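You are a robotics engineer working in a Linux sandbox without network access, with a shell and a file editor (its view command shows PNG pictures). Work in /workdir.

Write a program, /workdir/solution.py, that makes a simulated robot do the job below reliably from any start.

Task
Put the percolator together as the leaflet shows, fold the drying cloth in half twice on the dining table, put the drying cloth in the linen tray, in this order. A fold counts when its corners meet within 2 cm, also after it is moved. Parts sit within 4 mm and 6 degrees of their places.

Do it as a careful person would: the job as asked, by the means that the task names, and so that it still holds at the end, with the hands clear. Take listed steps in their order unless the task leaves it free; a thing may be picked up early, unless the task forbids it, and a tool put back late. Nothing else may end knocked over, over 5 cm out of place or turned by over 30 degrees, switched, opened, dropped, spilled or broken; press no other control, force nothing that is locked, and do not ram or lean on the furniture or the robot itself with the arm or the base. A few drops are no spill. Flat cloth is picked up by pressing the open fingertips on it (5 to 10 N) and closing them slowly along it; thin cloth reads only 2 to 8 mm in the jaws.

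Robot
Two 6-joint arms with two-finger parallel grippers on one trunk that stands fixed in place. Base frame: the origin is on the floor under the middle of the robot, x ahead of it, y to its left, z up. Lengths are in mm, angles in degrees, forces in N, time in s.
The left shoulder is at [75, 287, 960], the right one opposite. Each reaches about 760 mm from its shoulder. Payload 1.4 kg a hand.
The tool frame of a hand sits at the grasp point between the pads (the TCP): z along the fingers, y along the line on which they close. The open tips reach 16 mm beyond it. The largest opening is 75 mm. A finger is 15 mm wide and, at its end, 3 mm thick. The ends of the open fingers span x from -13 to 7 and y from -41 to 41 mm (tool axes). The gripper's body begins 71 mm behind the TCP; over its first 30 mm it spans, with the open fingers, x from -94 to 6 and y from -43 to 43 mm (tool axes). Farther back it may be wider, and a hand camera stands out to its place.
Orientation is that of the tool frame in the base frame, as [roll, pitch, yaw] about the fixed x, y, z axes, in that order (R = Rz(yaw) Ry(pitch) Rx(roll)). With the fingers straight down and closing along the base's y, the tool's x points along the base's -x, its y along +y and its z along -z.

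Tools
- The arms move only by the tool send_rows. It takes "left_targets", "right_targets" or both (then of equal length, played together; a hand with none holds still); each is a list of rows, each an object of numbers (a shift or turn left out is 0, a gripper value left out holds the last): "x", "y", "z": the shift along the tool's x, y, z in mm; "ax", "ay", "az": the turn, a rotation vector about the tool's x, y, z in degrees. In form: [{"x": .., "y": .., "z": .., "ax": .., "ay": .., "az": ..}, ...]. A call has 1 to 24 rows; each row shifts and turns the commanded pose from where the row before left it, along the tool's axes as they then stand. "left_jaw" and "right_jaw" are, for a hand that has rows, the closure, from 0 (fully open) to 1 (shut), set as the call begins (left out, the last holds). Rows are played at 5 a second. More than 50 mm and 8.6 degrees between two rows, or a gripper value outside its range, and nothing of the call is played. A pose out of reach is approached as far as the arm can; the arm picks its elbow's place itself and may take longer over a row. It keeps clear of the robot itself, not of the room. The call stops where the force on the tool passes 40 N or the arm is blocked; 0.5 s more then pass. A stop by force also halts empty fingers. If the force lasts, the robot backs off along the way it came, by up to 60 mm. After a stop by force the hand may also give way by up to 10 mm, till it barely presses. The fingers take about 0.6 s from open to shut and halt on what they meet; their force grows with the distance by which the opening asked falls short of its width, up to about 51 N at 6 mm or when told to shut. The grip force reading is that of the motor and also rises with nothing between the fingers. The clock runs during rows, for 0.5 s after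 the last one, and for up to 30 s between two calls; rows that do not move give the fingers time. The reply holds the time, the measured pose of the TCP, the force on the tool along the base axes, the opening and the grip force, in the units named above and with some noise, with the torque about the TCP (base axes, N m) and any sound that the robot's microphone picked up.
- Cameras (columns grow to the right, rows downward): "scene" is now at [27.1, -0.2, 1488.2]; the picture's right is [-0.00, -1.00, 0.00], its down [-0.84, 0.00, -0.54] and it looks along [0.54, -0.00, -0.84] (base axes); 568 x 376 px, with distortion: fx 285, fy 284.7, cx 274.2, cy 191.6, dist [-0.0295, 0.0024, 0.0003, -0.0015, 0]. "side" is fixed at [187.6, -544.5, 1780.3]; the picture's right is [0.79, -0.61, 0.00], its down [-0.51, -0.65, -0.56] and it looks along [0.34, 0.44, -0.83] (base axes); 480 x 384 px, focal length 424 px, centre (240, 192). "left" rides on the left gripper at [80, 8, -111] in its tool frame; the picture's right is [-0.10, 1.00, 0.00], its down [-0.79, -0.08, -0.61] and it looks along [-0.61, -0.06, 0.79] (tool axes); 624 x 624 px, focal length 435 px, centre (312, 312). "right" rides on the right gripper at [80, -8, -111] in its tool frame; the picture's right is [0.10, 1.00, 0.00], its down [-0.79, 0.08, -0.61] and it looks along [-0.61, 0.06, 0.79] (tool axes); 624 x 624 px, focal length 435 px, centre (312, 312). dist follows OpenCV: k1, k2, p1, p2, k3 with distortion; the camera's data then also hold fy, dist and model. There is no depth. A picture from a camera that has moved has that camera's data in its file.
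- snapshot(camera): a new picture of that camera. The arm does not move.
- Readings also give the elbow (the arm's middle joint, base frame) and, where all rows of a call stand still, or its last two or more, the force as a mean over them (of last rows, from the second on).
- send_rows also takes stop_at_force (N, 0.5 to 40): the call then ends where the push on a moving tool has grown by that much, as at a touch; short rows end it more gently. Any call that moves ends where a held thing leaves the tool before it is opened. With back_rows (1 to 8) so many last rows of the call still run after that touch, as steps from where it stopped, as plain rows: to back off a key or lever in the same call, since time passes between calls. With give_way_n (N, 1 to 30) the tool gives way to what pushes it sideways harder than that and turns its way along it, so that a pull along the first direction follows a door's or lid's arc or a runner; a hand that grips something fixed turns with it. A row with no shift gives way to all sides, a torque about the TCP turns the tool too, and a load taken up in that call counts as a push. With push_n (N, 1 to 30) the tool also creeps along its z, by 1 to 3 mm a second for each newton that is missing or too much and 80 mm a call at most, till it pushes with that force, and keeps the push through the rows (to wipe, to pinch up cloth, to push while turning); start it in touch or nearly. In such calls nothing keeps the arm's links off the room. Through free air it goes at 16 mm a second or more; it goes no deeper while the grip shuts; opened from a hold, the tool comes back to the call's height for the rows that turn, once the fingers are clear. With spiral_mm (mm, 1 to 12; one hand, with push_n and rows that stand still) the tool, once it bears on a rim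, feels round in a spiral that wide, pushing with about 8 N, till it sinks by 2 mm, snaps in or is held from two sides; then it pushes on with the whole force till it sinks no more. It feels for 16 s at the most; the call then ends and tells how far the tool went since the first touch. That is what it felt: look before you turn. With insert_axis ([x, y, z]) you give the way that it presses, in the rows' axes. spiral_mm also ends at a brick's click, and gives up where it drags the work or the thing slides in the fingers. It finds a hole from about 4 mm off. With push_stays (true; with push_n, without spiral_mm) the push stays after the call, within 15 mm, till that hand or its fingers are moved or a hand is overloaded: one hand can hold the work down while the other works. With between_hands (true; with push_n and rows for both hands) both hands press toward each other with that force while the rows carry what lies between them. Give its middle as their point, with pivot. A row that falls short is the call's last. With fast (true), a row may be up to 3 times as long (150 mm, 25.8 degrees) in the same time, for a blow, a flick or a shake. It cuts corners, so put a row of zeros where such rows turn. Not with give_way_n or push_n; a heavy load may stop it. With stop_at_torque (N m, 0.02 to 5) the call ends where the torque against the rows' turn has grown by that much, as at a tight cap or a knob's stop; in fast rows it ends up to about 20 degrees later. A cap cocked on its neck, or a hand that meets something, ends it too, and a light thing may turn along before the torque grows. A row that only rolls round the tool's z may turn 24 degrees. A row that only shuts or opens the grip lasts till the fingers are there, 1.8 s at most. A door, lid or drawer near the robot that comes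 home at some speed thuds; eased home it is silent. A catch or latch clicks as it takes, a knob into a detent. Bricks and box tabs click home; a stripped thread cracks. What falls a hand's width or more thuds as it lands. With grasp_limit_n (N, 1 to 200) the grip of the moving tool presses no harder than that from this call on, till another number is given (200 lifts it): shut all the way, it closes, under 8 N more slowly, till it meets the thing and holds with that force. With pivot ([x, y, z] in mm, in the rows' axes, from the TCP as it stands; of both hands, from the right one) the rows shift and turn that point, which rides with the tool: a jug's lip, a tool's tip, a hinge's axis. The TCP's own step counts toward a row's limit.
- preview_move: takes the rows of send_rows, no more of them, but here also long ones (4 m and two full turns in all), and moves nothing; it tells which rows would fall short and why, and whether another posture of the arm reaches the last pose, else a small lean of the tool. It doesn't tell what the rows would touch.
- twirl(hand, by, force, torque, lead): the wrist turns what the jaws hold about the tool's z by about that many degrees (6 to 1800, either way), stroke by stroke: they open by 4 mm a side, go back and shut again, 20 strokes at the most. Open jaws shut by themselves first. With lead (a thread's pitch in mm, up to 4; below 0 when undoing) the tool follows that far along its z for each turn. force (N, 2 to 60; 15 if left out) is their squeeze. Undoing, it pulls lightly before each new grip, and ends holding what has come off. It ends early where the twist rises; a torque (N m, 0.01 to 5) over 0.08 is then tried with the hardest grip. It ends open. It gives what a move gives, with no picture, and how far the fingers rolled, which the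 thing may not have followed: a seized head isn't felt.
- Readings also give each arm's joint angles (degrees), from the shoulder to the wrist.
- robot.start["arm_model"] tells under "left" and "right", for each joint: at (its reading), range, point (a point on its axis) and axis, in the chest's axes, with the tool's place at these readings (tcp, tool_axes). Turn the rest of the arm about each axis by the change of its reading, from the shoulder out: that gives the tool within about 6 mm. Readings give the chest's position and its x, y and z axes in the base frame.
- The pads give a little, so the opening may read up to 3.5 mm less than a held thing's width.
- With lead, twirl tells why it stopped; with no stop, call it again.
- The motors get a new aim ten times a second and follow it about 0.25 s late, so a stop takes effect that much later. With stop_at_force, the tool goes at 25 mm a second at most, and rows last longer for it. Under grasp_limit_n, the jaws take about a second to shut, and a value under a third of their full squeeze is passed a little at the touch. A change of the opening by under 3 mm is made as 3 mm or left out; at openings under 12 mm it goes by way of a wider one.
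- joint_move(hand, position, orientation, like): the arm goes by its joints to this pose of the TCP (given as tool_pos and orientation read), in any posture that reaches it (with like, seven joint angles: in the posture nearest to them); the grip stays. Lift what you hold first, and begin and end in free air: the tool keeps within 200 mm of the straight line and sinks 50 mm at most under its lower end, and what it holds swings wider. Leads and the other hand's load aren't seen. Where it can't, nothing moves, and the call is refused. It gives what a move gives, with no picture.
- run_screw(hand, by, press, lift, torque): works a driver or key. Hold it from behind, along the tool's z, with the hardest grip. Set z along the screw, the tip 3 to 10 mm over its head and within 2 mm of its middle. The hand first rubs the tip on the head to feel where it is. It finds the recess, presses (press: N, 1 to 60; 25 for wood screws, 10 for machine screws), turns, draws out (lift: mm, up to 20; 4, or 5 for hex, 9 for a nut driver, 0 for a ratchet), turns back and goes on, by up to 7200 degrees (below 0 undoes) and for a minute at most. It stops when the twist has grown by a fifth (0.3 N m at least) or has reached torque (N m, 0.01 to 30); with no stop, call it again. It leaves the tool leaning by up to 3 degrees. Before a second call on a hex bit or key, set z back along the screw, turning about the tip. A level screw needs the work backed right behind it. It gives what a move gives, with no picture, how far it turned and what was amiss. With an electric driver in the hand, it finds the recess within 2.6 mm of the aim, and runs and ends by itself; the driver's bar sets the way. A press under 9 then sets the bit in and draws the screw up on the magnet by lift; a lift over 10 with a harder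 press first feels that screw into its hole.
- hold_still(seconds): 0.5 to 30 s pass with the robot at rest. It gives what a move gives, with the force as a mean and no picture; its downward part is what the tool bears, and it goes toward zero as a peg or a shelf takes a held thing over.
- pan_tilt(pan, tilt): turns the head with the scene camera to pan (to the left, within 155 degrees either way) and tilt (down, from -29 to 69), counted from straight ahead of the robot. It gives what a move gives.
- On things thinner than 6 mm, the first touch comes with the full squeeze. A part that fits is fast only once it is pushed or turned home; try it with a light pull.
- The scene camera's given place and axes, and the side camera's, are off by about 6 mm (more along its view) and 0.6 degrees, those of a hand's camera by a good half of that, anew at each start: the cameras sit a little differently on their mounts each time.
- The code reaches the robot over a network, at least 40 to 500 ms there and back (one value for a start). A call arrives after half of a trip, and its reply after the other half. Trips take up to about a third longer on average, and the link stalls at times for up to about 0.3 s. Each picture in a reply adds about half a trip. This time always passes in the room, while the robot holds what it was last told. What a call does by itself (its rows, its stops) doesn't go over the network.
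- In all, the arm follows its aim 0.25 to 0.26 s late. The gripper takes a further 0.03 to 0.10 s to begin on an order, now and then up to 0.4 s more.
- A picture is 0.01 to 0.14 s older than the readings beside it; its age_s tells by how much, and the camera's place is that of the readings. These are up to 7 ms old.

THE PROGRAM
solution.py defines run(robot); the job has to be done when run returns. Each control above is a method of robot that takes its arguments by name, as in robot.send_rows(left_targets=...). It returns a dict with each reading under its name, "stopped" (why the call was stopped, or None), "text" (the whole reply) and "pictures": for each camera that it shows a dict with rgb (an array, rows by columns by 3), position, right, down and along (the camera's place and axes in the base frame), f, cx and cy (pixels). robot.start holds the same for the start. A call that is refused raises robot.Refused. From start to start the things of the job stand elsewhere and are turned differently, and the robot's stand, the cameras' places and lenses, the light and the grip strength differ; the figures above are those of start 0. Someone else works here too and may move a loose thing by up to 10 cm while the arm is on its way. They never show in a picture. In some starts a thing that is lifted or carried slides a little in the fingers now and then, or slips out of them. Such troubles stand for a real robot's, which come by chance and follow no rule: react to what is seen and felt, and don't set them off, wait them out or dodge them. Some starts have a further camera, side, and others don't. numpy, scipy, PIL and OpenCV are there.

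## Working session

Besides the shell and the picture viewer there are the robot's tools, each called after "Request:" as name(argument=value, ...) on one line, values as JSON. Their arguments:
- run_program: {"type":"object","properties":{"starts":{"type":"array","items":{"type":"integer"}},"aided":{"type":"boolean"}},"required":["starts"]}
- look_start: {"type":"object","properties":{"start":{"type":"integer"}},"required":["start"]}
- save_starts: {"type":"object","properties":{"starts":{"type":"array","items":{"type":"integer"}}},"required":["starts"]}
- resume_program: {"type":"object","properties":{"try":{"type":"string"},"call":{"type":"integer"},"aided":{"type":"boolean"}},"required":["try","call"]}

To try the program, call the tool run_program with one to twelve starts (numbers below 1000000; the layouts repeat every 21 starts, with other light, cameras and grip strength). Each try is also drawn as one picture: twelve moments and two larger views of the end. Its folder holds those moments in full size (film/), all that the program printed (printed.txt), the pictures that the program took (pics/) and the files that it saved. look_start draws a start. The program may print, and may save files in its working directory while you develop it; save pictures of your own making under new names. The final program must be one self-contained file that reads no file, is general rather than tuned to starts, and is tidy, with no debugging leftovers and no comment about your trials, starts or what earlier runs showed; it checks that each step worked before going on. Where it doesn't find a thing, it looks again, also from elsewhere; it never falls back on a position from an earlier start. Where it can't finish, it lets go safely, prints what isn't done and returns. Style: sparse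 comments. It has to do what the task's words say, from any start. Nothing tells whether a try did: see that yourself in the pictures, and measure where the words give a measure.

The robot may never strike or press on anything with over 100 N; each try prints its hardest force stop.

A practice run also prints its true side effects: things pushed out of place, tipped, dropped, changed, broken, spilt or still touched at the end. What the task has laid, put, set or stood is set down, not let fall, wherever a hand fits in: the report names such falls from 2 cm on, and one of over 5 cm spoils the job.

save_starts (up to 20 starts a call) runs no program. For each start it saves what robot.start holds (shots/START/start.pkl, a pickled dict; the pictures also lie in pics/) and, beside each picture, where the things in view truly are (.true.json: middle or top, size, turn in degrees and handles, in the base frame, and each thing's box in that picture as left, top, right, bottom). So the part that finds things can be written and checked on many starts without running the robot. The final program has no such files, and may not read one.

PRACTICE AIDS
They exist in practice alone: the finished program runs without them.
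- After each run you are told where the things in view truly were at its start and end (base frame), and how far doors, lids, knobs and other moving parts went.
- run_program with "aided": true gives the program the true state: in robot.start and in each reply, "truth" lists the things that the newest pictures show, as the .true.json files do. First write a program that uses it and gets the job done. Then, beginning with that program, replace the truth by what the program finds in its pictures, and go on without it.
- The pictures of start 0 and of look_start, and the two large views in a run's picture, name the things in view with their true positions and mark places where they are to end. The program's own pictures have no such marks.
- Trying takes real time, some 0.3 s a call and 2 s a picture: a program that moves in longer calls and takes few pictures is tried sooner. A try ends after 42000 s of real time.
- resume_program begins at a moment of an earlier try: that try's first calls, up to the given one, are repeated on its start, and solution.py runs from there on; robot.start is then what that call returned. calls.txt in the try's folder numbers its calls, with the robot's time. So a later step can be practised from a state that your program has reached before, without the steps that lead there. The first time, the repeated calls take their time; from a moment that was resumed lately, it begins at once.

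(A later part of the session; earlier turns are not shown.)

```bash
cd /workdir && cat dev/src/b_vision.py
```

```text
class Shape:
    """A body of revolution: its section (radius, height), the corners that show as rims, the sides as outlines."""

    GRAIN = 4

    def __init__(self, section, rims, sides):
        self.section, self.rims, self.sides = np.array(section, float), rims, sides
        self.radius, self.height = self.section.max(0)
        solid = np.zeros((int(self.height + 20) * self.GRAIN, int(self.radius + 10) * self.GRAIN), np.uint8)
        cv2.fillPoly(solid, [np.int32((self.section + [0, 10]) * self.GRAIN * 16)], 1, shift=4)
        self.field = np.float32(distance_transform_edt(1 - solid) - distance_transform_edt(solid)) / self.GRAIN

    def distance(self, points):
        r, z = np.hypot(points[..., 0], points[..., 1]), points[..., 2] + 10
        column = np.minimum(r * self.GRAIN + 0.5, self.field.shape[1] - 1).astype(int)
        row = np.clip(z * self.GRAIN + 0.5, 0, len(self.field) - 1).astype(int)
        return self.field[row, column] + np.maximum(np.hypot(r - column / self.GRAIN, z - row / self.GRAIN) - 0.2, 0)

    def marks(self):
        """Points on the body, with sign 1, and on the table before and beside it, with sign -1."""
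        outline = polyline(self.section, 0.5)
        weights, turns = np.cumsum(outline[:, 0]), level(np.arange(48) * 137.5)
        r, z = outline[np.searchsorted(weights, (np.arange(48) + 0.5) / 48 * weights[-1])].T
        body, ring = 0.85 * r[:, None] * turns + z[:, None] * UP, (1.15 * self.radius + 6) * level(np.linspace(65, 295, 16))
        return np.vstack([body, ring]), np.r_[np.ones(48), -np.ones(16)]

    def edges(self, eye, step):
        """Points and tangents of the edges for a camera at eye."""
        reach, toward = np.hypot(eye[0], eye[1]) + 1e-6, np.arctan2(eye[1], eye[0])
        slopes, found = np.diff(self.section, axis=0), []
        for k in self.rims:
            r, z = self.section[abs(k)]
            angles = np.linspace(0, 2 * np.pi, max(12, int(2 * np.pi * r / step)), endpoint=False)
            if k < 0:
                lit = [dz * (reach * np.cos(angles - toward) - r) - dr * (eye[2] - z) for dr, dz in slopes[-k - 1:-k + 1]]
                angles = angles[lit[0] * lit[1] < 0]
            found += [(r, z, a, 0, 0, 1) for a in angles]
        for k in self.sides:
            (r, z), (dr, dz) = self.section[k], slopes[k]
            graze, count = (r + dr / dz * (eye[2] - z)) / reach, max(1, int(np.hypot(dr, dz) / step))
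            if abs(graze) < 1:
                found += [(r + t * dr, z + t * dz, toward + side * np.arccos(graze), dr, dz, 0)
                          for t in (np.arange(count) + 0.5) / count for side in (-1, 1)]
        r, z, a, dr, dz, da = np.array(found).T
        c, s = np.cos(a), np.sin(a)
        return np.c_[r * c, r * s, z], unit(np.c_[dr * c - da * s, dr * s + da * c, dz])

    def hides(self, points, eye):
        rays, middle, size = unit(eye - points), UP * self.height / 2, np.hypot(self.radius, self.height / 2)
        along = ((middle - points) * rays).sum(1)
        near = (norm(points + along[:, None] * rays - middle) < size) & (along > -size) & (along < norm(eye - points))
        steps = np.maximum(along[near, None] + np.arange(-size, size, 1.2), 0.9)
        near[near] = (self.distance(points[near, None] + steps[..., None] * rays[near, None]) < -0.3).any(1)
        return near


SHAPES = {
    "pot": Shape([(0, 0), (47.1, 0), (47.1, 114.8), (44, 114.8), (44, 4), (0, 4)], [1, 2, 3], [1]),
    "stem": Shape([(0, 0), (41.3, 0), (41.6, 2.8), (4.9, 11.5), (4.9, 46), (10.8, 46), (11, 50.3), (4.95, 50.4), (5.05, 127.3),
                   (3.55, 130.7), (0, 130.7)], [1, 2, 5, 6, 9], [2, 3, 5, 7, 8]),
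    "spring": Shape([(7, 0), (8.3, 0.4), (8.45, 1), (8.45, 17.4), (7.9, 18.4), (6.9, 19.1), (6.35, 18.6), (6, 17.6), (5.7, 1.3),
                     (7, 0)], [-1, -2, -3, -4, -5, -6, -7], [2]),
    "cup": Shape([(5.4, 0), (29.1, 0), (29.1, 40), (26, 40), (26, 3), (8.7, 3), (8.7, 38), (5.4, 38), (5.4, 0)], [1, 2, 3, 6, 7], [1]),
    "plate": Shape([(5.35, 0), (29.4, 0), (29.5, 3.15), (11, 3.1), (11, 14.05), (5.35, 14.05), (5.35, 0)], [1, 2, 3, 4, 5], [3]),
    "lid": Shape([(39, 0), (42.2, 0), (42.2, 6.5), (47.2, 6.1), (48, 9.85), (14.37, 32.55), (14.55, 45.95), (10.1, 45.95),
                  (10, 33), (0, 33), (0, 30), (12, 30), (39, 11)], [1, -3, 4, 5, 6, 7], [1, 4, 5]),
    "knob": Shape([(0, 0), (9, 0), (9.85, 1.1), (9.85, 8.3), (14.2, 8.5), (14.8, 11.5), (13.97, 21.8), (9.75, 28.3), (0, 29.5)],
                  [-1, -2, -4, -5, -6, -7], [1, 2, 4, 5, 6]),
}


# Mean and spread of each thing's colour, as View.tints counts it.
TINTS = {
    "table": [(0, 0, -0.1), (0.1, 0.13, 0.45)],
    "pot": [(0.27, 0.32, -0.9), (0.16, 0.13, 0.6)],
    "stem": [(0.13, 0.15, -0.3), (0.08, 0.08, 0.6)],
    "spring": [(-0.36, -0.36, -0.85), (0.16, 0.2, 0.45)],
    "cup": [(0.11, 0.12, -1.2), (0.12, 0.12, 0.5)],
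    "plate": [(-0.15, -0.62, -0.4), (0.13, 0.25, 0.6)],
    "lid": [(0.36, 0.4, -0.7), (0.18, 0.15, 0.5)],
    "knob": [(-0.37, -0.54, -0.35), (0.13, 0.22, 0.4)],
}


class Part:
    """One part of the percolator: standing on the table, riding in a hand or seated on another part."""

    def __init__(self, name, belief):
        self.name, self.belief, self.shape = name, belief, SHAPES[name]
        self.carrier, self.hold, self.frame, self.pivot = None, None, EYE, 0.0
        self.known = self.sure = False
        belief.reset(name, 0, np.ones(5))

    @property
    def seated(self):
        return isinstance(self.carrier, Part)

    def put(self, place, spread, carrier=None):
        """Its place counts in the room, or from the foot of the part that carries it."""
        self.carrier, self.frame, self.pivot, self.known = carrier, EYE, 0.0, True
        self.belief.reset(self.name, np.r_[place, 0, 0], [spread, spread, 0.1] + [(0.25 if carrier else 0.03) * DEG] * 2)

    def attach(self, arm):
        """From here on its place counts from the TCP, in upright axes with y along the jaws' travel."""
        (p, R), (tool_p, tool_R) = self.pose(), arm.pose()
        ahead = unit(np.cross(tool_R[:, 1], R[:, 2]))
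        axis = R[:, 2] if self.name == "knob" else np.cross(ahead, tool_R[:, 1])
        self.carrier, self.frame = arm, tool_R.T @ np.c_[ahead, np.cross(axis, ahead), axis]
        self.pivot, self.hold = (tool_p - p) @ axis, np.r_[(p - tool_p) @ ahead, 0, 0, 0, 0]
        self.belief.reset(self.name, self.hold, np.zeros(5))

    def anchor(self):
        p, R = self.carrier.pose() if self.carrier else (np.zeros(3), EYE)
        return p + R @ self.frame @ self.belief[self.name][:3], R @ self.frame

    def pose(self):
        p, R = self.anchor()
        R = R @ rot(np.r_[self.belief[self.name][3:], 0])
        return p - self.pivot * R[:, 2], R

    def at(self, height=0.0):
        p, R = self.pose()
        return p + height * R[:, 2]

    def twist(self):
        own = self.belief.place(self.name, twists(*self.anchor())[:, :5])
        return own + self.carrier.twist() if self.carrier else own

    def edges(self, eye, step):
        return self.shape.edges(eye, step)

    def hides(self, points, eye):
        p, R = self.pose()
        return self.shape.hides((points - p) @ R, (eye - p) @ R)


class Flat:
    """A thing that lies flat on the table."""

    def __init__(self, name, belief):
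        self.name, self.belief, self.known = name, belief, False
        belief.reset(name, 0, np.ones(3))

    def put(self, place, yaw, spread):
        self.known = True
        self.belief.reset(self.name, [*place[:2], yaw * DEG], [spread, spread, spread / 250])

    def pose(self):
        x, y, yaw = self.belief[self.name]
        return np.array([x, y, TABLE]), rot(UP * yaw)

    def at(self, *offset):
        p, R = self.pose()
        return p + R @ offset

    def twist(self):
        return self.belief.place(self.name, twists(self.pose()[0], EYE)[:, [0, 1, 5]])


class Cloth(Flat):
    """The drying cloth, or the part of it that lies on top. Its stripes run along its y; they and its ends are wavy."""

    HALF = np.array([140.5, 201.5])
    STRIPES = np.clip(38.5 * np.arange(8)[:, None] - [152.1, 130.6], -138.7, None)
    WAVE = np.arange(-200, 201, 40), [-2.5, 0, 2.6, 2.4, 2.2, 5.6, 9.1, 7.3, 2.5, 0.6, 3.2]
    BOW = STRIPES.mean(1), [-0.5, 2.3, 7.3, 10.3, 8.6, 6.5, 6, 4.5]
    CORNER = np.array([140.7, -199.3, 0])

    def unwaved(self, x, y):
        return x - np.interp(y + 0.156 * x, *self.WAVE), y - np.interp(x, *self.BOW)

    def dark(self, x, y):
        x, y = self.unwaved(x, y)
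        return ((self.STRIPES[:, 0] < x[..., None]) & (x[..., None] < self.STRIPES[:, 1])).any(-1) & (np.abs(y) < self.HALF[1])

    def edges(self, eye, step):
        """Points and tangents round the bands that are being fitted, clockwise."""
        points = []
        for (near, far), ends in itertools.product(self.bands, (-1, 1)):
            side, end = far if ends > 0 else near, ends * self.HALF[1]
            points += [(side, y, 0, -ends, 0) for y in np.arange(-180, 191, 10)]
            points += [(x, end + np.interp(x, *self.BOW), ends, 0, 0) for x in np.arange(near + 5, far - 4, 3)]
        x, y, *tangents = np.array([point for point in points if self.span[0] < point[1] < self.span[1]]).T
        return np.c_[x + np.interp(y + 0.156 * x, *self.WAVE), y, self.height + 0 * x], np.array(tangents).T

    def align(self, view, covers, prior, mask, errors, bands, span=(-250, 250), height=1.0):
        """Fit these bands to a mask. Gives the share of their edges that are in place."""
        self.bands, self.span, self.height = bands, span, height
        field = np.float32(distance_transform_edt(1 - mask) - distance_transform_edt(mask))
        field -= 0.5 * np.sign(field) + 1.0
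        for error in errors:
            outline = Outline(view, self, covers)
            if len(outline.points) < 16:
                return 0.0
            pixels, normals, motion, twist = outline.projected()
            moves = np.einsum("nk,nkt->nt", normals, motion)
            scale = norm(moves[:, :3])
            offsets = sample(field, pixels[None])[0] / scale
            weights = np.sqrt(min(1, 30 / len(pixels)) / (error ** 2 + offsets ** 2))
            self.belief.update(prior, moves * (weights / scale)[:, None] @ twist, offsets * weights)
        return np.mean(np.abs(offsets) < 2.5)

    def fit(self, view, covers):
        """Fit the open cloth to a picture, by its outline and then by its stripes."""
        teal, hull, prior = view.teal(), np.zeros(view.size[::-1], np.uint8), self.belief.save()
        pixels = np.argwhere(teal)[:, ::-1]
        pixels = pixels[(np.abs((view.cast(pixels) - self.pose()[0]) @ self.pose()[1])[:, :2] < self.HALF + 60).all(1)]
        if len(pixels) < 500:
            return 0.0
        cv2.fillPoly(hull, [cv2.convexHull(np.int32(pixels))], 1)
        self.align(view, covers, prior, hull, (12, 8, 5, 4), [self.STRIPES.ravel()[[0, -1]]])
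        match = self.align(view, covers, prior, teal, (3, 2, 1.2, 1.2), self.STRIPES)
        if match < MATCH:
            self.belief.restore(prior)
        return match

    def strays(self, view, covers):
        """The share of the dark stripes in a picture that lies beside the open cloth's place."""
        p, R = self.pose()
        beyond = (np.abs((view.cloth(covers=covers) - p) @ R)[:, :2] - self.HALF).max(1)
        return np.sum((beyond > 18) & (beyond < 110)) / (np.sum(beyond < 110) + 500)

    def flanks(self, view, tip, shifts):
        """How much cloth lies flat on either side of a ridge, by how far the stripes have been drawn in."""
        p, R = self.pose()
        middle = (tip - p) @ R * [1, 1, 0]
        for side in (-1, 1):
            points = middle + grid(side * np.arange(22, 140, 2), np.arange(-30, 41, 5), [2]).reshape(1, -1, 3)
            pixels = view.project(p + points @ R.T)
            seen = view.shows(pixels, 2) & (sample(view.free(), pixels) > 0.9)
            x, y = np.broadcast_arrays(points[seen, 0] + side * shifts[:, None], points[seen, 1])
            agreement = (self.dark(x, y) == (sample(np.float32(view.teal()), pixels)[seen] > 0.5)).mean(1)
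            yield self.HALF[0] - side * middle[0] - shifts[(agreement - 0.0008 * np.abs(shifts - shifts[16])).argmax()]

    def flap_marks(self, half, height):
        """Points round the free corner that lies on top: of the far half (1) after one fold, of the near (-1) after two."""
        points = grid(np.arange(-115, 30, 4), np.arange(-30, 100, 6), [height]).reshape(-1, 3)
        return points, np.where(self.dark(*(half * (points + self.CORNER)).T[:2]), 1.0, -1.0)

    def fit_flap(self, view, covers, half, corner, yaw, height):
        """Fit the layer on top, from a guess at its free corner. Gives that corner, the layer's axes and the match."""
        self.put(corner - rot(UP * yaw * DEG) @ self.CORNER, yaw + 90 * (1 - half), 6)
        bands = self.STRIPES[4:] if half > 0 else self.STRIPES[:3]
        match = self.align(view, covers, self.belief.save(), view.teal(), (4, 3, 2, 1.2, 1.2), bands,
                           sorted([-250 * half, -105 * half]), height)
        return self.at(*half * self.CORNER), rot(UP * heading(half * self.pose()[1][:, 0]) * DEG), match


class Tray(Flat):
    """The linen tray; its x runs along its length."""

    HALF, WALL, FLOOR, HEIGHT = np.array([135.0, 105.0]), 8.0, 7.0, 30.0

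    def ring(self, beyond, height, step):
        x, y = self.HALF + beyond
        return polyline([(x, y, height), (-x, y, height), (-x, -y, height), (x, -y, height), (x, y, height)], step)

    def marks(self):
        rim, outside = self.ring(-self.WALL / 2, self.HEIGHT, 30), self.ring(16, self.HEIGHT / 2, 30)
        return np.vstack([rim, outside]), np.r_[np.ones(len(rim)), -np.ones(len(outside))]

    def edges(self, eye, step):
        points, tangents = [], []
        for axis, sign in itertools.product((0, 1), (-1, 1)):
            out, along, half = sign * EYE[axis], EYE[1 - axis], self.HALF[axis]
            lines = [(half, self.HEIGHT), (half - self.WALL, self.HEIGHT),
                     (half, 0) if eye @ out > half else (half - self.WALL, self.FLOOR)]
            for (reach, height), t in itertools.product(lines, np.arange(20, self.HALF[1 - axis] - 20, 3 * step)):
                points += [reach * out + height * UP + side * t * along for side in (-1, 1)]
                tangents += [along, along]
        return np.array(points), np.array(tangents)


class Leaflet:
    """The board that leans at the back of the table, given by the middle of its foot."""

    HALF, LENGTH, SLOPE = 210.0, 305.0, np.array([0.515, 0, 0.857])

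    def __init__(self, foot, yaw):
        self.foot, self.R = foot, rot(UP * yaw * DEG)

    @classmethod
    def marks(cls):
        """Points on its nine drawings, with sign 1, and between them, with sign -1."""
        cells = [(across, up) for across in range(-3, 4) for up in range(1, 7) if (across, up) != (2, 6)]
        return (np.array([65 * across * EYE[1] + 44 * up * cls.SLOPE for across, up in cells]),
< truncated lines 289-294 >
...[2] - points[:, 2:], -1e-3)
        hit = eye + share * (points - eye)
        return (share[:, 0] < 1) & (np.abs(hit[:, 1]) < self.HALF + 5) & (hit[:, 0] < self.LENGTH + 10)

    def distance(self, points):
        x, y, z = np.moveaxis((points - self.foot) @ self.R, -1, 0)
        board = np.max([self.SLOPE[0] * z - self.SLOPE[2] * x, -x, z - self.LENGTH * self.SLOPE[2], 0 * x], 0)
        return np.minimum(np.hypot(board, np.maximum(np.abs(y) - self.HALF, 0)) - 5, 200 - x)


class Fingers:
    """The fingers as a camera sees them; y counts outward from a finger's inner face."""

    LINES = [
        (1, [(5.37, 2.32, 16), (5.2, 5.01, 1.75), (5.49, 7.26, -12.1), (5.59, 15.14, -31.31), (5.63, 24.36, -53.47)]),
        (1, [(4.52, -0.07, 15.33), (-4.97, -0.1, 15.29)]),
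        (1, [(-6.53, -0.09, 14.44), (-13.73, -0.08, 6.82), (-19.43, -0.02, 0.46), (-28.02, 0.44, -9.86),
             (-39.26, 1.16, -22.54), (-49.12, 0.83, -39.35)]),
        (-1, [(5.45, 2.66, 16), (5.35, 5.24, 2.3), (5.51, 7.76, -12.33), (5.57, 14.37, -28.24), (5.57, 22.08, -46.59)]),
        (-1, [(4.47, 0.28, 15.17), (-5.03, 0.26, 15.15)]),
        (-1, [(-6.02, 0.2, 14.03), (-13.03, 0.23, 6.59), (-18.71, 0.31, 0.54), (-26.8, 0.77, -9.66)]),
    ]
    DEPTHS = [-70, -57, -45, -31, -22, -12, 0, 14, 16]
    THICKNESS = [26, 26, 21, 15, 11.5, 7.5, 5.3, 2.9, 2.6]
    FAR_SIDE = [-94, -94, -62, -45, -39, -30, -19.5, -6.5, -5]

    def __init__(self, arm):
        self.arm, self.name = arm, "fingers"
        self.pose, self.twist = arm.pose, arm.twist

    def edges(self, eye, step):
        points, tangents = [], []
        for side, line in self.LINES:
            line = (np.array(line) + [0, self.arm.width / 2, 0]) * [1, side * self.arm.mirror, 1]
            for a, b in zip(line, line[1:]):
                count = int(norm(b - a) / 1.5)
                points += [a + (b - a) * (k + 0.5) / count for k in range(count)]
                tangents += [b - a] * count
        return np.array(points), unit(np.array(tangents))

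    def hides(self, points, eye):
        p, R = self.pose()
        points, eye = (points - p) @ R, (eye - p) @ R
        z = np.arange(17.0, -63, -1.5)
        share = (z - eye[2]) / np.maximum(points[:, 2:] - eye[2], 1e-3)
        x, y = (eye[k] + share * (points[:, k:k + 1] - eye[k]) for k in (0, 1))
        y = np.abs(y) - self.arm.width / 2
        inside = ((y > -0.4) & (y < np.interp(z, self.DEPTHS, self.THICKNESS) + 1.5) & (x < 6.5)
                  & (x > np.interp(z, self.DEPTHS, self.FAR_SIDE) - 1.5) & (share < 1))
        return inside.any(1) | (x[:, -1] < 9)


class View:
    """One picture, with its camera's pose as it is believed to be."""

    def __init__(self, picture, name, belief, arm=None):
        self.name, self.belief, self.arm = name, belief, arm
        self.f, self.centre = picture["f"], np.array([picture["cx"], picture["cy"]]) - 0.5
        self.given, self.rgb = picture_pose(picture), np.asarray(picture["rgb"], np.uint8)
        if "dist" in picture:
            lens = np.array([[self.f, 0, self.centre[0]], [0, picture.get("fy", self.f), self.centre[1]], [0, 0, 1]])
            ideal = np.array([[self.f, 0, self.centre[0]], [0, self.f, self.centre[1]], [0, 0, 1]])
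            maps = cv2.initUndistortRectifyMap(lens, np.array(picture["dist"], float), EYE, ideal,
                                               self.rgb.shape[1::-1], cv2.CV_32FC1)
            self.rgb = cv2.remap(self.rgb, *maps, cv2.INTER_CUBIC, borderMode=cv2.BORDER_REPLICATE)
        self.size = np.array(self.rgb.shape[1::-1])
        self.image = cv2.GaussianBlur(np.sqrt(self.rgb.astype(np.float32) + 8) * 16, (0, 0), 0.7)
        self.maps = {}
        if arm:
            arm.R = self.given[1] @ arm.mount[1].T
            arm.p = self.given[0] - arm.R @ arm.mount[0]
            belief.reset(arm.side + " play", 0, arm.PLAY)
        elif name not in belief.index:
            belief.reset(name, 0, [5, 5, 8] + [0.6 * DEG] * 3)

    def pose(self):
        if self.arm:
            (p, R), error = self.arm.pose(), self.belief[self.name + " mount"]
            return p + R @ (self.arm.mount[0] + error[:3]), R @ rot(error[3:]) @ self.arm.mount[1]
        (p, R), error = self.given, self.belief[self.name]
        return p + R @ error[:3], R @ rot(error[3:])

    def twist(self):
        if self.arm:
            own = twists(self.pose()[0], self.arm.pose()[1])
            return self.arm.twist() + self.belief.place(self.name + " mount", own)
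        return self.belief.place(self.name, twists(*self.pose()))

    def project(self, points):
        p, R = self.pose()
        seen = (points - p) @ R
        return seen[..., :2] / np.maximum(seen[..., 2:], 1) * self.f + self.centre

    def cast(self, pixels, height=TABLE):
        """Where the rays through these pixels meet a level plane."""
        p, R = self.pose()
        rays = (np.asarray(pixels) - self.centre) / self.f @ R[:, :2].T + R[:, 2]
        return p + rays * (height - p[2]) / np.minimum(rays[..., 2:], -1e-3)

    def shows(self, pixels, margin=5):
        return ((pixels > margin) & (pixels < self.size - 1 - margin)).all(-1)

    def motion(self, points):
        """How the pixels of these points move per unit of twist: n x 2 x 6."""
        p, R = self.pose()
        seen = (points - p) @ R
        depth = np.maximum(seen[:, 2], 1)[:, None, None]
        shift = (R.T[:2] - seen[:, :2, None] / depth * R[:, 2]) * self.f / depth
        return np.concatenate([shift, np.cross(points[:, None], shift)], -1)

    def free(self):
        """1 for the pixels that the camera's own hand leaves free."""
        if "free" not in self.maps:
            pixels = grid(*(np.arange(4.0, size, 8) for size in self.size))
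            hidden = np.zeros(pixels.shape[:2], bool)
            if self.arm:
                hidden = Fingers(self.arm).hides(self.cast(pixels.reshape(-1, 2)), self.pose()[0]).reshape(hidden.shape)
            self.maps["free"] = cv2.resize(cv2.erode(np.float32(~hidden.T), None), tuple(map(int, self.size)))
        return self.maps["free"]

    def tints(self):
        """Logs of green to red, of blue to green and of the brightness, less those of the table top."""
        if "tints" not in self.maps:
            r, g, b = np.log(cv2.GaussianBlur(self.rgb.astype(np.float32) + 8, (0, 0), 0.7)).transpose(2, 0, 1)
            tints, wood = np.dstack([g - r, b - g, (r + g + b) / 3]), np.array([-0.04, -0.08, 5.1])
            pixels = self.project(grid(np.arange(290, 660, 8), np.arange(-380, 560, 8), [TABLE]).reshape(1, -1, 3))
            seen = sample(tints, pixels)[self.shows(pixels) & (sample(self.free(), pixels) > 0.9)]
            seen = seen[(np.abs(seen - wood) < [0.2, 0.25, 0.8]).all(1)]
            self.maps["tints"] = tints - np.float32(np.median(np.vstack([seen, [wood] * 20]), 0))
        return self.maps["tints"]

    def likeness(self, name):
        """How much each pixel has this thing's colour, from 0 to 1."""
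        tint, spread = np.float32(TINTS[name])
        return np.exp(-0.5 * np.square((self.tints() - tint) / spread).sum(2))

    def teal(self):
        tints = self.tints()
        return cv2.morphologyEx(np.uint8((tints[..., 0] > 0.42) & (tints[..., 1] < 0.5 * tints[..., 0] + 0.05)), cv2.MORPH_OPEN, np.ones((2, 2)))

    def cloth(self, height=TABLE + 2, covers=()):
        """The points of the cloth's dark stripes, taken to lie at this height, less those that things mirror."""
        points = self.cast(np.argwhere(self.teal())[:, ::-1], height)
        for cover in covers:
            points = points[~cover.hides(points, self.pose()[0])]
        return points

    def match(self, tone, marks, places, yaws, floor):
        """For each place and yaw: how well a tone picture follows the signs of the marks, from -1 to 1."""
        points, signs = marks
        pixels = self.project(places[:, None] + points @ rot(np.multiply.outer(yaws * DEG, UP)).swapaxes(-1, -2))
        values, weights = sample(np.dstack([tone, self.free()]), pixels).transpose(2, 0, 1)
        weights = weights * self.shows(pixels, 1)
        shares = [weights[:, signs == sign].mean(1) + 1e-6 for sign in (1, -1)]
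        high, low = ((values * weights)[:, signs == sign].mean(1) / share for sign, share in zip((1, -1), shares))
        scatter = (np.square(values - np.where(signs > 0, high[:, None], low[:, None])) * weights).mean(1)
        contrast = (high - low) / np.sqrt((high - low) ** 2 + 4 * scatter + floor ** 2)
        return contrast * np.clip(2 * np.minimum(*shares) - 0.4, 0, 1)

    def directions(self, blur):
        """Edge strength by doubled angle, as two channels."""
        if blur not in self.maps:
            smooth = cv2.GaussianBlur(self.image, (0, 0), min(0.6 * blur, 1.3))
            gx, gy = cv2.Sobel(smooth, -1, 1, 0) / 8, cv2.Sobel(smooth, -1, 0, 1) / 8
            xx, xy, yy = (gx * gx).mean(2), (gx * gy).mean(2), (gy * gy).mean(2)
            field = np.dstack([xx - yy, 2 * xy]) / (xx + yy + 9)[..., None]
            self.maps[blur] = cv2.GaussianBlur(field, (0, 0), 0.6 * blur) if blur > 1.5 else field
        return self.maps[blur]

    def nearest_edges(self, pixels, normals, reach):
        """Offsets along the normals to the best edge within reach, and the edges' strength from 0 to 1."""
        steps = np.arange(-reach - 1.5, reach + 1.6, 0.5)
        line = pixels[:, None] + steps[:, None] * normals[:, None]
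        sideways = normals[:, None, ::-1] * [-1.2, 1.2]
        profile = sum(sample(self.image, line + k * sideways, cv2.INTER_CUBIC) for k in (-1, 0, 1)) / 3
        slope = np.sqrt(np.square(profile[:, 2:] - profile[:, :-2]).mean(2))
        middle = slope[:, 1:-1]
        merit = ((middle > slope[:, :-2]) & (middle >= slope[:, 2:])) * middle / (middle + 8)
        best, rows = (merit * np.exp(-0.5 * (steps[2:-2] / (0.6 * reach)) ** 2)).argmax(1), np.arange(len(pixels))
        a, b, c = (slope[rows, best + k] for k in range(3))
        offsets = steps[best + 2] + np.clip(0.25 * (a - c) / np.minimum(a - 2 * b + c, -1e-6), -0.5, 0.5)
        return offsets, (merit[rows, best] > 0) * np.clip((b - 2) / 8, 0, 1)


def sample(image, pixels, how=cv2.INTER_LINEAR):
    return cv2.remap(image, pixels.astype(np.float32), None, how, borderMode=cv2.BORDER_REPLICATE)


class Outline:
    """The edges of one body that a view should show."""

    def __init__(self, view, body, covers):
        self.view, self.body = view, body
        (p, R), eye = body.pose(), view.pose()[0]
        points, tangents = body.edges((eye - p) @ R, max(norm(eye - p) - 40, 60) * 3.2 / view.f)
        world = points @ R.T + p
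        seen = view.shows(view.project(world)) & ((world - eye) @ view.pose()[1][:, 2] > 25)
        for cover in covers:
            seen[seen] = ~cover.hides(world[seen], eye)
        self.points, self.tangents = points[seen], tangents[seen]

    def projected(self):
        p, R = self.body.pose()
        world = self.points @ R.T + p
        pixels = self.view.project(world)
        along = unit(self.view.project(world + 0.1 * self.tangents @ R.T) - pixels)
        return pixels, along[:, ::-1] * [-1, 1], self.view.motion(world), self.body.twist() - self.view.twist()

    def lock(self, belief):
        """Search all poses that the belief allows, from coarse to fine, and move its mean to the best."""
        pixels, normals, motion, twist = self.projected()
        pick = slice(None, None, 1 + len(pixels) // 130)
        pixels, normals, motion = pixels[pick], normals[pick], motion[pick].reshape(-1, 6)
        values, vectors = np.linalg.eigh(belief.cov)
        root = vectors * np.sqrt(np.maximum(values, 0))
        u, s, vt = np.linalg.svd(motion @ twist @ root, full_matrices=False)
        modes, spread = (u * s)[:, :6].T.reshape(6, -1, 2), s[:6] / np.sqrt(len(pixels))
        doubled = np.c_[normals[:, 0] ** 2 - normals[:, 1] ** 2, 2 * normals.prod(1)]
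        blurs = [b for b in (24, 12, 6, 3, 1.5) if np.prod(1 + 2 * np.floor(3.5 * spread / b + 0.3)) < 15000] or [24]
        best, spans = np.zeros((1, 6)), np.floor(3.5 * spread / blurs[-1] + 0.3)
        for blur in [b for b in (24, 12, 6, 3, 1.5) if b <= blurs[-1]]:
            grid = itertools.product(*(np.arange(-n, n + 1) * blur / (s + 1e-9) for n, s in zip(spans, spread)))
            tries = (best[:, None] + np.array(list(grid))).reshape(-1, 6)[:32000]
            field = sample(self.view.directions(blur), pixels + np.tensordot(tries, modes, 1))
            merit = np.einsum("tnk,nk->t", field, doubled) / len(pixels) * np.exp(-0.015 * np.square(tries).sum(1))
            best, spans = tries[np.argsort(-merit)[:20]], 1.0 * (spread > blur / 6)
        belief.mean = belief.mean + root @ vt[:6].T @ best[0]

    def measure(self, reach):
        """Rows and misses for the filter, and the share of the edges that lie where they should."""
        pixels, normals, motion, twist = self.projected()
        offsets, strength = self.view.nearest_edges(pixels, normals, reach)
        weights = strength / np.sqrt(1 + (offsets / (0.25 * reach)) ** 2)
        weights *= np.sqrt(min(1, 30 / (np.square(weights).sum() + 1e-9))) / 0.35
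        moves = np.einsum("nk,nkt->nt", normals, motion) * weights[:, None]
        table = np.c_[moves @ twist, offsets * weights]
        # A body may look a little thicker or thinner than it is, which must not be taken for depth.
        swell = 0.2 * (moves[:, :3] * (unit(self.points * [1, 1, 0]) @ self.body.pose()[1].T)).sum(1)
        table -= (1 - 1 / np.sqrt(1 + swell @ swell)) * np.outer(unit(swell), unit(swell) @ table)
        allowed = np.clip(0.012 * np.ptp(pixels, axis=0).max() / 2, 0.9, 1.6) if isinstance(self.body, Part) else 0.9
        return table[:, :-1], table[:, -1], np.mean(np.minimum(1, 3 * strength) * (np.abs(offsets) < allowed))


def refine(belief, prior, outlines, reaches):
    for reach in reaches:
        rows, misses, shares = zip(*(outline.measure(reach) for outline in outlines))
        belief.update(prior, np.vstack(rows), np.hstack(misses))
    return shares


def track(view, bodies, covers, lock=True):
    """Fit these bodies to the picture and learn from it. Gives each body's match: None where it is out of sight."""
    belief, matches, found = view.belief, {}, []
    first = belief.save()
    for body in bodies:
        prior, outline = belief.save(), Outline(view, body, covers)
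        matches[body.name] = None
        if len(outline.points) >= 16 and lock:
            outline.lock(belief)
            outline = Outline(view, body, covers)
        if len(outline.points) >= 16:
            matches[body.name] = refine(belief, prior, [outline], (4, 3, 2, 2))[0]
        if (matches[body.name] or 0) > MATCH:
            found.append(outline)
        else:
            belief.restore(prior)
    if len(found) > 1:
        refine(belief, first, found, (2, 2))
    return matches
```

```bash
cd /workdir && cat dev/src/c_room.py dev/src/d_drive.py dev/src/e_find.py
```

```text
def box_distance(points, middle, half, yaw=0.0):
    beyond = np.abs((points - middle) @ rot(UP * yaw * DEG)) - half
    return norm(np.maximum(beyond, 0)) + np.minimum(beyond.max(-1), 0)


def hand_balls(arm, width):
    """Balls (x, y, z, radius) that outline a hand in its tool frame."""
    balls = []
    for z, side in itertools.product(np.r_[16:-50:-4, -57, -63, -69], (-1, 1)):
        thick, far = (np.interp(z, Fingers.DEPTHS, v) for v in (Fingers.THICKNESS, Fingers.FAR_SIDE))
        corners = [(5.4, thick), (far, 0), (far, thick)] + [(5.4, 0), (far / 3, thick), (far / 1.5, thick)] * int(z % 12 == 4 or z < -50)
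        balls += [(x, side * (width / 2 + y), z, 0) for x, y in corners]
    balls += [(x, y, -76, 10) for x in (-86, -65, -44, -23, -2) for y in (-36, -12, 12, 36)]
    balls += [(x, y, -102, 16) for x in (-80, -44, -8) for y in (-30, 30)]
    balls += [(-44, 0, -125, 36), (-44, 0, -165, 36), (5, 0, -130, 13), (30, 0, -130, 13), (55, 0, -130, 13)]
    return np.array(balls + [(87, -9 * arm.mirror, -123, 20)])


class Room:
    """What stands about, for keeping the arms clear of it."""

    def __init__(self, belief):
        self.parts = {name: Part(name, belief) for name in SHAPES}
        self.arms = {}
        self.pot_yaw, self.leaflet, self.tray = 0.0, None, Tray("tray", belief)

    def standing(self):
        return [part for part in self.parts.values() if part.known and not isinstance(part.carrier, Arm)]

    def distance(self, points, skip=()):
        """From these points to the nearest thing other than the table."""
        gaps = [box_distance(points, [0, 0, 600], [162, 470, 268])]
        for part in self.standing():
            if part not in skip:
                p, R = part.pose()
                gaps.append(part.shape.distance((points - p) @ R))
        if self.parts["pot"].known:
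            x, y, z = np.moveaxis((points - self.parts["pot"].at()) @ rot(UP * self.pot_yaw * DEG), -1, 0)
            wings = np.hypot(np.maximum(np.abs(x) - 85, 0), np.maximum(np.abs(z - 68) - 39, 0))
            gaps.append(np.hypot(np.hypot(wings, np.maximum(52 - np.abs(x), 0)), y) - 8)
        if self.leaflet:
            gaps.append(self.leaflet.distance(points))
        if self.tray.known and self.tray not in skip:
            p, R = self.tray.pose()
            gaps.append(box_distance(points, p, np.r_[Tray.HALF, Tray.HEIGHT], heading(R[:, 0])))
        return np.min(gaps, 0)

    def balls(self, arm, q, width=None, load=True):
        """Centres and radii of the balls that outline an arm and its load, for a batch of joint angles."""
        p, R, axes, joints = arm.true_chain(q)
        balls = hand_balls(arm, arm.width if width is None else width)
        if load and arm.load:
            (tool_p, tool_R), (load_p, load_R) = arm.pose(), arm.load.pose()
            skin = np.array([r * level(yaw) + z * UP for r, z in arm.load.shape.section if z == 0 or r > 20
                             for yaw in range(0, 360, 45)])
            balls = np.vstack([balls, np.c_[(skin @ load_R.T + load_p - tool_p) @ tool_R, np.zeros(len(skin))]])
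        links = np.concatenate([joints[..., 3:5, :], joints[..., 4:5, :] - 25 * axes[..., 4:5, :] * arm.mirror,
                                (joints[..., 2:3, :] + 2 * joints[..., 3:4, :]) / 3], -2)
        centres = np.concatenate([balls[:, :3] @ R.swapaxes(-1, -2) + p[..., None, :], links], -2)
        return centres, np.r_[balls[:, 3], 45, 38, 38, 42]

    def clearance(self, arm, q, width=None, skip=(), load=True, table=0.0):
        """Least gap between an arm and all else; the fingers' gap to the table counts as greater by `table`."""
        centres, radii = self.balls(arm, q, width, load)
        gaps = np.minimum(self.distance(centres, skip), centres[..., 2] - TABLE + table * (radii == 0)) - radii
        gaps = np.minimum(gaps, norm((centres - arm.base)[..., :2]) - radii - 32 + np.maximum(centres[..., 2] - 1050, 0))
        other = self.arms["left" if arm.side == "right" else "right"]
        theirs, their_radii = self.balls(other, other.q)
        big, their_big = radii > 15, their_radii > 15
        apart = norm(centres[..., big, None, :] - theirs[their_big]) - radii[big, None] - their_radii[their_big]
        return np.minimum(gaps.min(-1), apart.min((-1, -2)) - 25)

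    def route(self, arm, goal, margin=20.0):
        """Joint angles from here to the goal, by way of raised poses where the direct way is not clear."""
        ends, stops = np.array([arm.q, goal]), []
        for q in ends:
            p, R = arm.true_chain(q)[:2]
            inward = unit((arm.base - p) * [1, 1, 0])
            shifts = [up * UP + back * inward for up in (30, 70, 120, 180, 250) for back in (0, 50, 120)]
            stops.append([q] + list(arm.solve(p + np.array(shifts), R, lever=25)[0]))
        allowed = np.minimum(self.clearance(arm, ends) - 0.5, margin)
        tips, known = arm.true_chain(ends)[0], {}

        def leg(a, b):
            if (a, b) not in known:
                first, last = stops[a[0]][a[1]], stops[b[0]][b[1]]
                qs = np.linspace(first, last, int(np.abs(last - first).max() / 0.03) + 2)
                away = norm(arm.true_chain(qs)[0][:, None] - tips)
                wanted = np.minimum((allowed + 0.25 * np.maximum(away - 25, 0)).min(1), margin)
                known[a, b] = (self.clearance(arm, qs) - wanted).min(), qs
            return known[a, b]

        places = [arm.true_chain(np.array(qs))[0] for qs in stops]
        # A load goes straight up to its height before it goes sideways.
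        slant = bool(arm.load) * 3 * (norm((places[0] - tips[0])[:, :2]) + np.maximum(tips[1, 2] - places[0][:, 2], 0))
        ways = sorted(itertools.product(range(len(stops[0])), repeat=2), key=lambda w: slant[w[0]] + norm(
            np.diff([tips[0], places[0][w[0]], places[1][w[1]], tips[1]], axis=0)).sum())
        best = -np.inf, None
        for i, j in ways:
            legs, worst = [((0, 0), (0, i)), ((1, j), (1, 0)), ((0, i), (1, j))], np.inf
            for a, b in legs:
                worst = min(worst, leg(a, b)[0]) if worst > best[0] else worst
            if worst > best[0]:
                best = worst, np.vstack([leg(*legs[k])[1] for k in (0, 2, 1)])
            if worst >= 0:
                break
        LOG("route", i, j, round(best[0], 1), allowed)  #D
        if best[0] < -0.8 * margin:
            raise Trouble(f"no clear way for the {arm.side} arm")
        return best[1]


def between(start, goal, step, turn=7.5, count=1):
    """Poses along the straight way to the goal, at most a step and a turn apart."""
    swing = rotvec(goal[1] @ start[1].T)
    count = max(count, int(max(norm(goal[0] - start[0]) / step, norm(swing) / DEG / turn)) + 1)
    return [(start[0] + (goal[0] - start[0]) * k / count, rot(swing * k / count) @ start[1]) for k in range(1, count + 1)]


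class Driver:
    """Moves the arms in true coordinates and takes the pictures."""

    def __init__(self, robot):
        self.robot, self.belief = robot, Belief()
        self.room = Room(self.belief)
        self.room.arms = self.arms = {side: Arm(side, robot.start, self.belief) for side in ("left", "right")}
        self.left, self.right, self.parts = self.arms["left"], self.arms["right"], self.room.parts
        self.cloth = Cloth("cloth", self.belief)
        self.fingers = {side: Fingers(arm) for side, arm in self.arms.items()}

    def take(self, reply, moved=()):
        cut_short = reply["stopped"] or "short" in reply["text"]
        for arm in self.arms.values():
            arm.read(reply)
            if cut_short and arm in moved:
                arm.aim = arm.p, arm.R
        self.reply = reply; _LOG[2] += 1  #D
        if "short" in reply["text"]: LOG("SHORT", " | ".join(l for l in reply["text"].splitlines() if "short" in l)[:600])  #D
        if reply["stopped"]: LOG("STOP", reply["stopped"])  #D
        LOG("   t", reply["time"], *[(a.side[0], a.pose()[0].round(1), (a.p - a.aim[0]).round(1), a.force, a.width) for a in moved], level=2)  #D
        return reply["stopped"]

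    def play(self, paths, rest=1, **options):
        """Send the arms through these poses, given as the readings count; says why they stopped, if they did."""
        count, rows = max(map(len, paths.values())) + rest, {}
        for arm, path in paths.items():
            path = [arm.aim] + list(path)
            path += path[-1:] * (count + 1 - len(path))
            rows[arm] = [(dict(zip(("x", "y", "z", "ax", "ay", "az"),
                                   map(float, np.r_[(b[0] - a[0]) @ a[1], rotvec(a[1].T @ b[1]) / DEG]))), b)
                         for a, b in zip(path, path[1:])]
        for k in range(0, count, 24):
            for arm in rows:
                arm.aim = rows[arm][k:k + 24][-1][1]
            targets = {arm.side + "_targets": [row for row, _ in rows[arm][k:k + 24]] for arm in rows}
            stopped = self.take(self.robot.send_rows(**targets, **options), rows)
            if stopped:
                return stopped
        return None

    def glide(self, arm, p, R, step=30.0, **options):
        """Straight to a true pose."""
        return self.play({arm: between(arm.aim, arm.reading_for(p, R), step)}, **options)

    def nudge(self, arm, shift, turn=np.zeros(3), step=20.0, via=(), **options):
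        """Shift the commanded pose, by way of points given from the end."""
        end, R, path = arm.aim[0] + shift, rot(turn) @ arm.aim[1], [arm.aim]
        for offset in [*via, 0]:
            path += between(path[-1], (end + offset, R), step)
        return self.play({arm: path[1:]}, **options)

    def settle(self, arm, p, R, within=1.0, tries=4):
        for _ in range(tries):
            now_p, now_R = arm.pose()
            turn = rotvec(R @ now_R.T)
            if norm(p - now_p) < within and norm(turn) < within * DEG or self.nudge(arm, p - now_p, turn):
                return

    def travel(self, arm, p, R, lever=200.0):
        """To a true pose by a clear way."""
        qs = self.room.route(arm, arm.solve(p, R, lever)[0])
        poses, path, step = list(zip(*arm.chain(qs)[:2])), [arm.aim], 32 if arm.load else 45
        for pose, after in zip(poses, poses[1:] + [None]):
            if after is None or len(between(path[-1], after, step)) > 1:
                path += between(path[-1], pose, step + 3, 8.3)
        stopped = self.play({arm: path[1:]}, rest=2)
        if stopped:
            raise Trouble(f"the {arm.side} arm was stopped on its way: {stopped}")
        if norm(arm.aim[0] - arm.p) > 7 or norm(rotvec(arm.aim[1] @ arm.R.T)) > 2.5 * DEG:
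            LOG("RESYNC", arm.aim[0] - arm.p, rotvec(arm.aim[1] @ arm.R.T) / DEG)  #D
            arm.aim = arm.p, arm.R

    def park(self, arm):
        p = np.array([190, -520 * arm.mirror, 1020.0])
        if norm(arm.pose()[0] - p) > 30:
            self.travel(arm, p, facing(-55 * arm.mirror, 5))

    def jaws(self, arm, width, rest=3, **options):
        return self.play({arm: []}, rest, **{arm.side + "_jaw": float(np.clip(1 - width / 75, 0, 1))}, **options)

    def view(self, camera):
        reply = self.robot.snapshot(camera=camera)
        NOTE(reply); STATE(self, camera, reply["pictures"][camera])  #D
        return View(reply["pictures"][camera], camera, self.belief, self.arms.get(camera))

    def covers(self, view):
        things = [part for part in self.parts.values() if part.known] + [self.room.leaflet, self.fingers.get(view.name)]
        return [thing for thing in things if thing]

    def calibrate(self, arm):
        """Find how the hand's camera sits, from its own fingers."""
        for width in (75, 24, 48):
            self.jaws(arm, width, rest=5)
            view = self.view(arm.side)
            match = track(view, [self.fingers[arm.side]], [])
            LOG("calibrate", arm.side, match, self.belief[arm.side + " mount"])  #D


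BY_SIZE = ("pot", "lid", "cup", "plate", "stem", "knob", "spring")
SPOTS = grid(np.arange(190, 860, 4), np.arange(-660, 240, 4), [TABLE]).reshape(-1, 3)


class Finder(Driver):
    """Finds the things on the table, and finds them again when they have been moved."""

    def __init__(self, robot):
        super().__init__(robot)
        self.scene, self.pot_votes, self.first_places = None, np.zeros(36), []

    def survey(self):
        for arm in self.arms.values():
            self.park(arm)
            self.calibrate(arm)
        self.overview()
        for name in BY_SIZE:
            if not self.parts[name].sure:
                self.locate(self.parts[name])
        self.first_places = [part.at() for part in self.parts.values()]
        track(self.scene, self.loose(), self.covers(self.scene))
        self.find_furniture(self.scene)

    def overview(self):
        self.park(self.right)
        self.scene = self.view("scene")
        self.find_furniture(self.scene)
        for part in self.loose():
            if not part.sure:
                self.search(self.scene, part)
        self.vote_on_pot(self.scene)
        SHOW(self, self.scene, self.loose(), {})  #D

    def loose(self):
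        return [self.parts[name] for name in BY_SIZE if not self.parts[name].carrier]

    def stack(self):
        return [self.parts[name] for name in BY_SIZE if self.parts[name].seated or name == "pot"]

    def find_furniture(self, view):
        """Find the leaflet and the tray; tells whether the tray was seen."""
        darkness = -np.clip(view.tints()[..., 2], -1.2, 0.3)
        foot, yaw, score = self.sweep(view, darkness, Leaflet.marks(), (480, 820), (-300, 400), range(-20, 21, 10), 0.1)
        LOG("leaflet", foot, yaw, score)  #D
        if score > 0.7:
            self.room.leaflet = Leaflet(foot, yaw)
        return self.find_tray(view)

    def find_tray(self, view):
        tints, tray = view.tints(), self.room.tray
        warmth = np.clip(-tints[..., 0] - tints[..., 1], -0.05, 0.5)
        place, yaw, score = self.sweep(view, warmth, tray.marks(), (280, 740), (100, 760), range(-90, 90, 10), 0.05)
        LOG("tray", place, yaw, score, place - tray.pose()[0])  #D
        if score > 0.45:
            tray.put(place, yaw, 8)
            match = track(view, [tray], [])
            LOG("tray fit", match, self.belief["tray"], TRUE("tray"))  #D
        return score > 0.45

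    def tray_has_moved(self):
        """Follow the tray if its edges are gone from their place and clearly show nearby."""
        view, tray, before = self.view("scene"), self.room.tray, self.belief.save()
        place, old = tray.at(0, 0, 0), track(view, [tray], [], lock=False)["tray"] or 0
        LOG("tray stays", old)  #D
        if old < 0.3 and self.find_tray(view) and 20 < norm(tray.at(0, 0, 0) - place) < 120:
            if (track(view, [tray], [])["tray"] or 0) > 0.55:
                return True
        self.belief.restore(before)
        return False

    @staticmethod
    def sweep(view, tone, marks, xs, ys, yaws, floor):
        """The place and yaw at which the marks fit best, coarsely and then finely."""
        xs, ys = np.arange(*xs, 12), np.arange(*ys, 12)
        for blur in (2.0, 1.5):
            tries, smooth = grid(xs, ys, [TABLE]).reshape(-1, 3), cv2.GaussianBlur(tone, (0, 0), blur)
            scores = np.array([view.match(smooth, marks, tries, yaw, floor) for yaw in yaws])
            k, i = np.unravel_index(scores.argmax(), scores.shape)
            place, yaw = tries[i], yaws[k]
            xs, ys, yaws = place[0] + np.arange(-15, 16, 3), place[1] + np.arange(-15, 16, 3), yaw + np.arange(-8, 9, 2)
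        return place, yaw, scores.max()

    @staticmethod
    def colour_fit(view, part, places):
        tone = view.likeness(part.name) - view.likeness("table")
        return view.match(tone, part.shape.marks(), places, heading(places - view.pose()[0]), 0.8)

    def follow(self, view, parts):
        """Fit these parts to a picture. Once the lid hides the pot, it speaks for it."""
        lid = self.parts["lid"]
        covered = lid.seated and lid.carrier in parts
        matches = track(view, [lid] * covered + [part for part in parts if not (covered and part is lid)], self.covers(view))
        if covered and (matches["lid"] or 0) > (matches["pot"] or 0):
            matches["pot"] = matches["lid"]
        return matches

    def search(self, view, part):
        """Look for a part anywhere in a picture: its colour proposes places, its edges decide."""
        eye, pixels = view.pose()[0], view.project(SPOTS + part.shape.height / 4 * UP)
        glow = cv2.dilate(view.likeness(part.name) * view.free(), None, iterations=4)
        coloured = view.shows(pixels) & (sample(glow, pixels.reshape(2, -1, 2)).ravel() > 0.4)
        places, behind = SPOTS[coloured], view.cast(pixels[coloured])
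        others = [cover for cover in self.covers(view) if cover not in (self.stack() if part.name == "pot" else [part])]
        for other in others:
            free = ~other.hides(behind, eye)
            if other in self.room.standing():
                free &= norm((places - other.at())[:, :2]) > other.shape.radius + part.shape.radius - 8
            places, behind = places[free], behind[free]
        if not len(places):
            return False
        scores, before, known, best = self.colour_fit(view, part, places), self.belief.save(), part.known, (0, None)
        for _ in range(4):
            place, score = places[scores.argmax()], scores.max()
            if score < (0.5 if view.arm else 0.3):
                break
            scores[norm(places - place) < part.shape.radius + 12] = 0
            part.put(place, 40)
            middle = part.at(part.shape.height / 2)
            sight = view.motion(middle[None])[0] @ (part.twist() - view.twist())
            self.belief.update(self.belief.save(), sight * norm(middle - eye) / view.f / (2 + part.shape.height / 40), np.zeros(2))
            match = self.follow(view, [part])[part.name] or 0
            LOG("    candidate", part.name, place[:2], score, match)  #D
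            if match > 0.62 and match + score > best[0]:
                best = match + score, self.belief.save()
            self.belief.restore(before)
        part.known = known or bool(best[0])
        if best[0]:
            self.belief.restore(best[1])
            self.belief.loosen([part.name], [1, 1, 0, 0, 0])
            part.sure = bool(view.arm)
            LOG("found", part.name, view.name, part.at())  #D
            if part.name == "pot":
                self.pot_votes *= 0
        return bool(best[0])

    def vote_on_pot(self, view):
        """Which way spout and handle stand out, from all pictures so far."""
        pot, eye = self.parts["pot"], view.pose()[0]
        if pot.known:
            wings = polyline([(66, 0, 45), (76, 0, 62), (76, 0, 92)], 6)
            points = np.vstack([wings, wings * [-1, 1, 1]]) @ rot(np.outer(np.arange(36) * 5 * DEG, UP)).swapaxes(-1, -2) + pot.at()
            pixels = view.project(points)
            counted = view.shows(pixels) & (sample(view.free(), pixels) > 0.9)
            for part in self.room.standing():
                counted[counted] = ~part.hides(view.cast(pixels[counted]), eye)
            tone = cv2.dilate(np.maximum(view.likeness("pot"), view.tints()[..., 2] < -1.2), None)
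            self.pot_votes += ((sample(tone, pixels) - 0.4) * counted).sum(1)
            self.room.pot_yaw = 5.0 * self.pot_votes.argmax()

    def scan(self, view, wanted=None):
        """Fit all loose parts to a hand's picture, and search it for those that are not where they were."""
        parts = [part for part in self.loose() if part.sure]
        for part in parts:
            self.belief.loosen([part.name], [0.4, 0.4, 0, 0, 0])
        matches = self.follow(view, parts)
        for part in self.loose():
            match = matches.get(part.name)
            if match is not None and match < MATCH and self.in_plain_sight(view, part):
                LOG("DOUBT", part.name, match)  #D
                part.sure = False
            if (not part.sure or part is wanted and (match or 0) < MATCH) and self.search(view, part):
                matches[part.name] = 1.0
        for part in self.loose():
            if part.known and not part.sure and part.name not in matches:
                before, match = self.belief.save(), self.follow(view, [part])[part.name] or 0
                part.sure = match > 0.75 and self.colour_fit(view, part, part.at()[None])[0] > 0.2
                if part.sure:
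                    matches[part.name] = match
                else:
                    self.belief.restore(before)
        SHOW(self, view, self.loose(), matches)  #D
        if (matches.get("pot") or 0) > MATCH:
            self.vote_on_pot(view)
        return matches

    def in_plain_sight(self, view, part):
        points = part.shape.marks()[0][:48] + part.at()
        seen = view.shows(view.project(points))
        for cover in self.covers(view):
            if cover is not part:
                seen[seen] = ~cover.hides(points[seen], view.pose()[0])
        return seen.mean() > 0.7

    def lookout(self, arm, target, swing=0.0, height=185.0):
        """A picture from where this hand's camera has a clear view of the target."""
        swings, pitches = grid(np.arange(-60, 61, 15), np.arange(-14, 56, 8)).reshape(-1, 2).T
        R = facing(heading(target - arm.base) + swings, pitches)
        p = target + height * R[..., 2] / R[:, 2:, 2]
        q, miss = arm.solve(p, R)
        cost = (np.abs(swings - swing) + np.abs(pitches - 10) + 1000 * (miss > 1)
                + 10 * np.maximum(35 - self.room.clearance(arm, q), 0))
        rim = target + 12 * level(np.arange(0, 360, 90)) + 4 * UP
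        for part in self.room.standing():
            if norm((part.at() - target)[:2]) > 25:
                cost += [150 * part.hides(rim, eye).mean() for eye in p + R @ arm.mount[0]]
        self.travel(arm, p[cost.argmin()], R[cost.argmin()])
        return self.view(arm.side)

    def locate(self, part):
        """Make sure of where a part stands, looking from more and more places."""
        part.sure = False
        for attempt in range(3):
            for swing in (0, 45, -45):
                if part.known and not part.sure:
                    self.scan(self.lookout(self.right, part.at() * [1, 1, 0] + TABLE * UP, swing), part)
            if part.sure:
                return
            part.known, pot = part.name == "pot" and part.known, self.parts["pot"]
            if attempt == 1:
                middle = pot.at() if pot.known else self.right.base * [0, 1, 0] + [450, 0, TABLE]
                for yaw, swing in ((0, 45), (-40, -45), (40, 45), (-100, 0), (180, 0), (110, 0)):
                    self.scan(self.lookout(self.right, middle + 150 * level(yaw), swing), part)
                    if part.sure:
                        return
            elif attempt == 0:
                self.overview()
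        raise Trouble(f"the {part.name} was not found")
```

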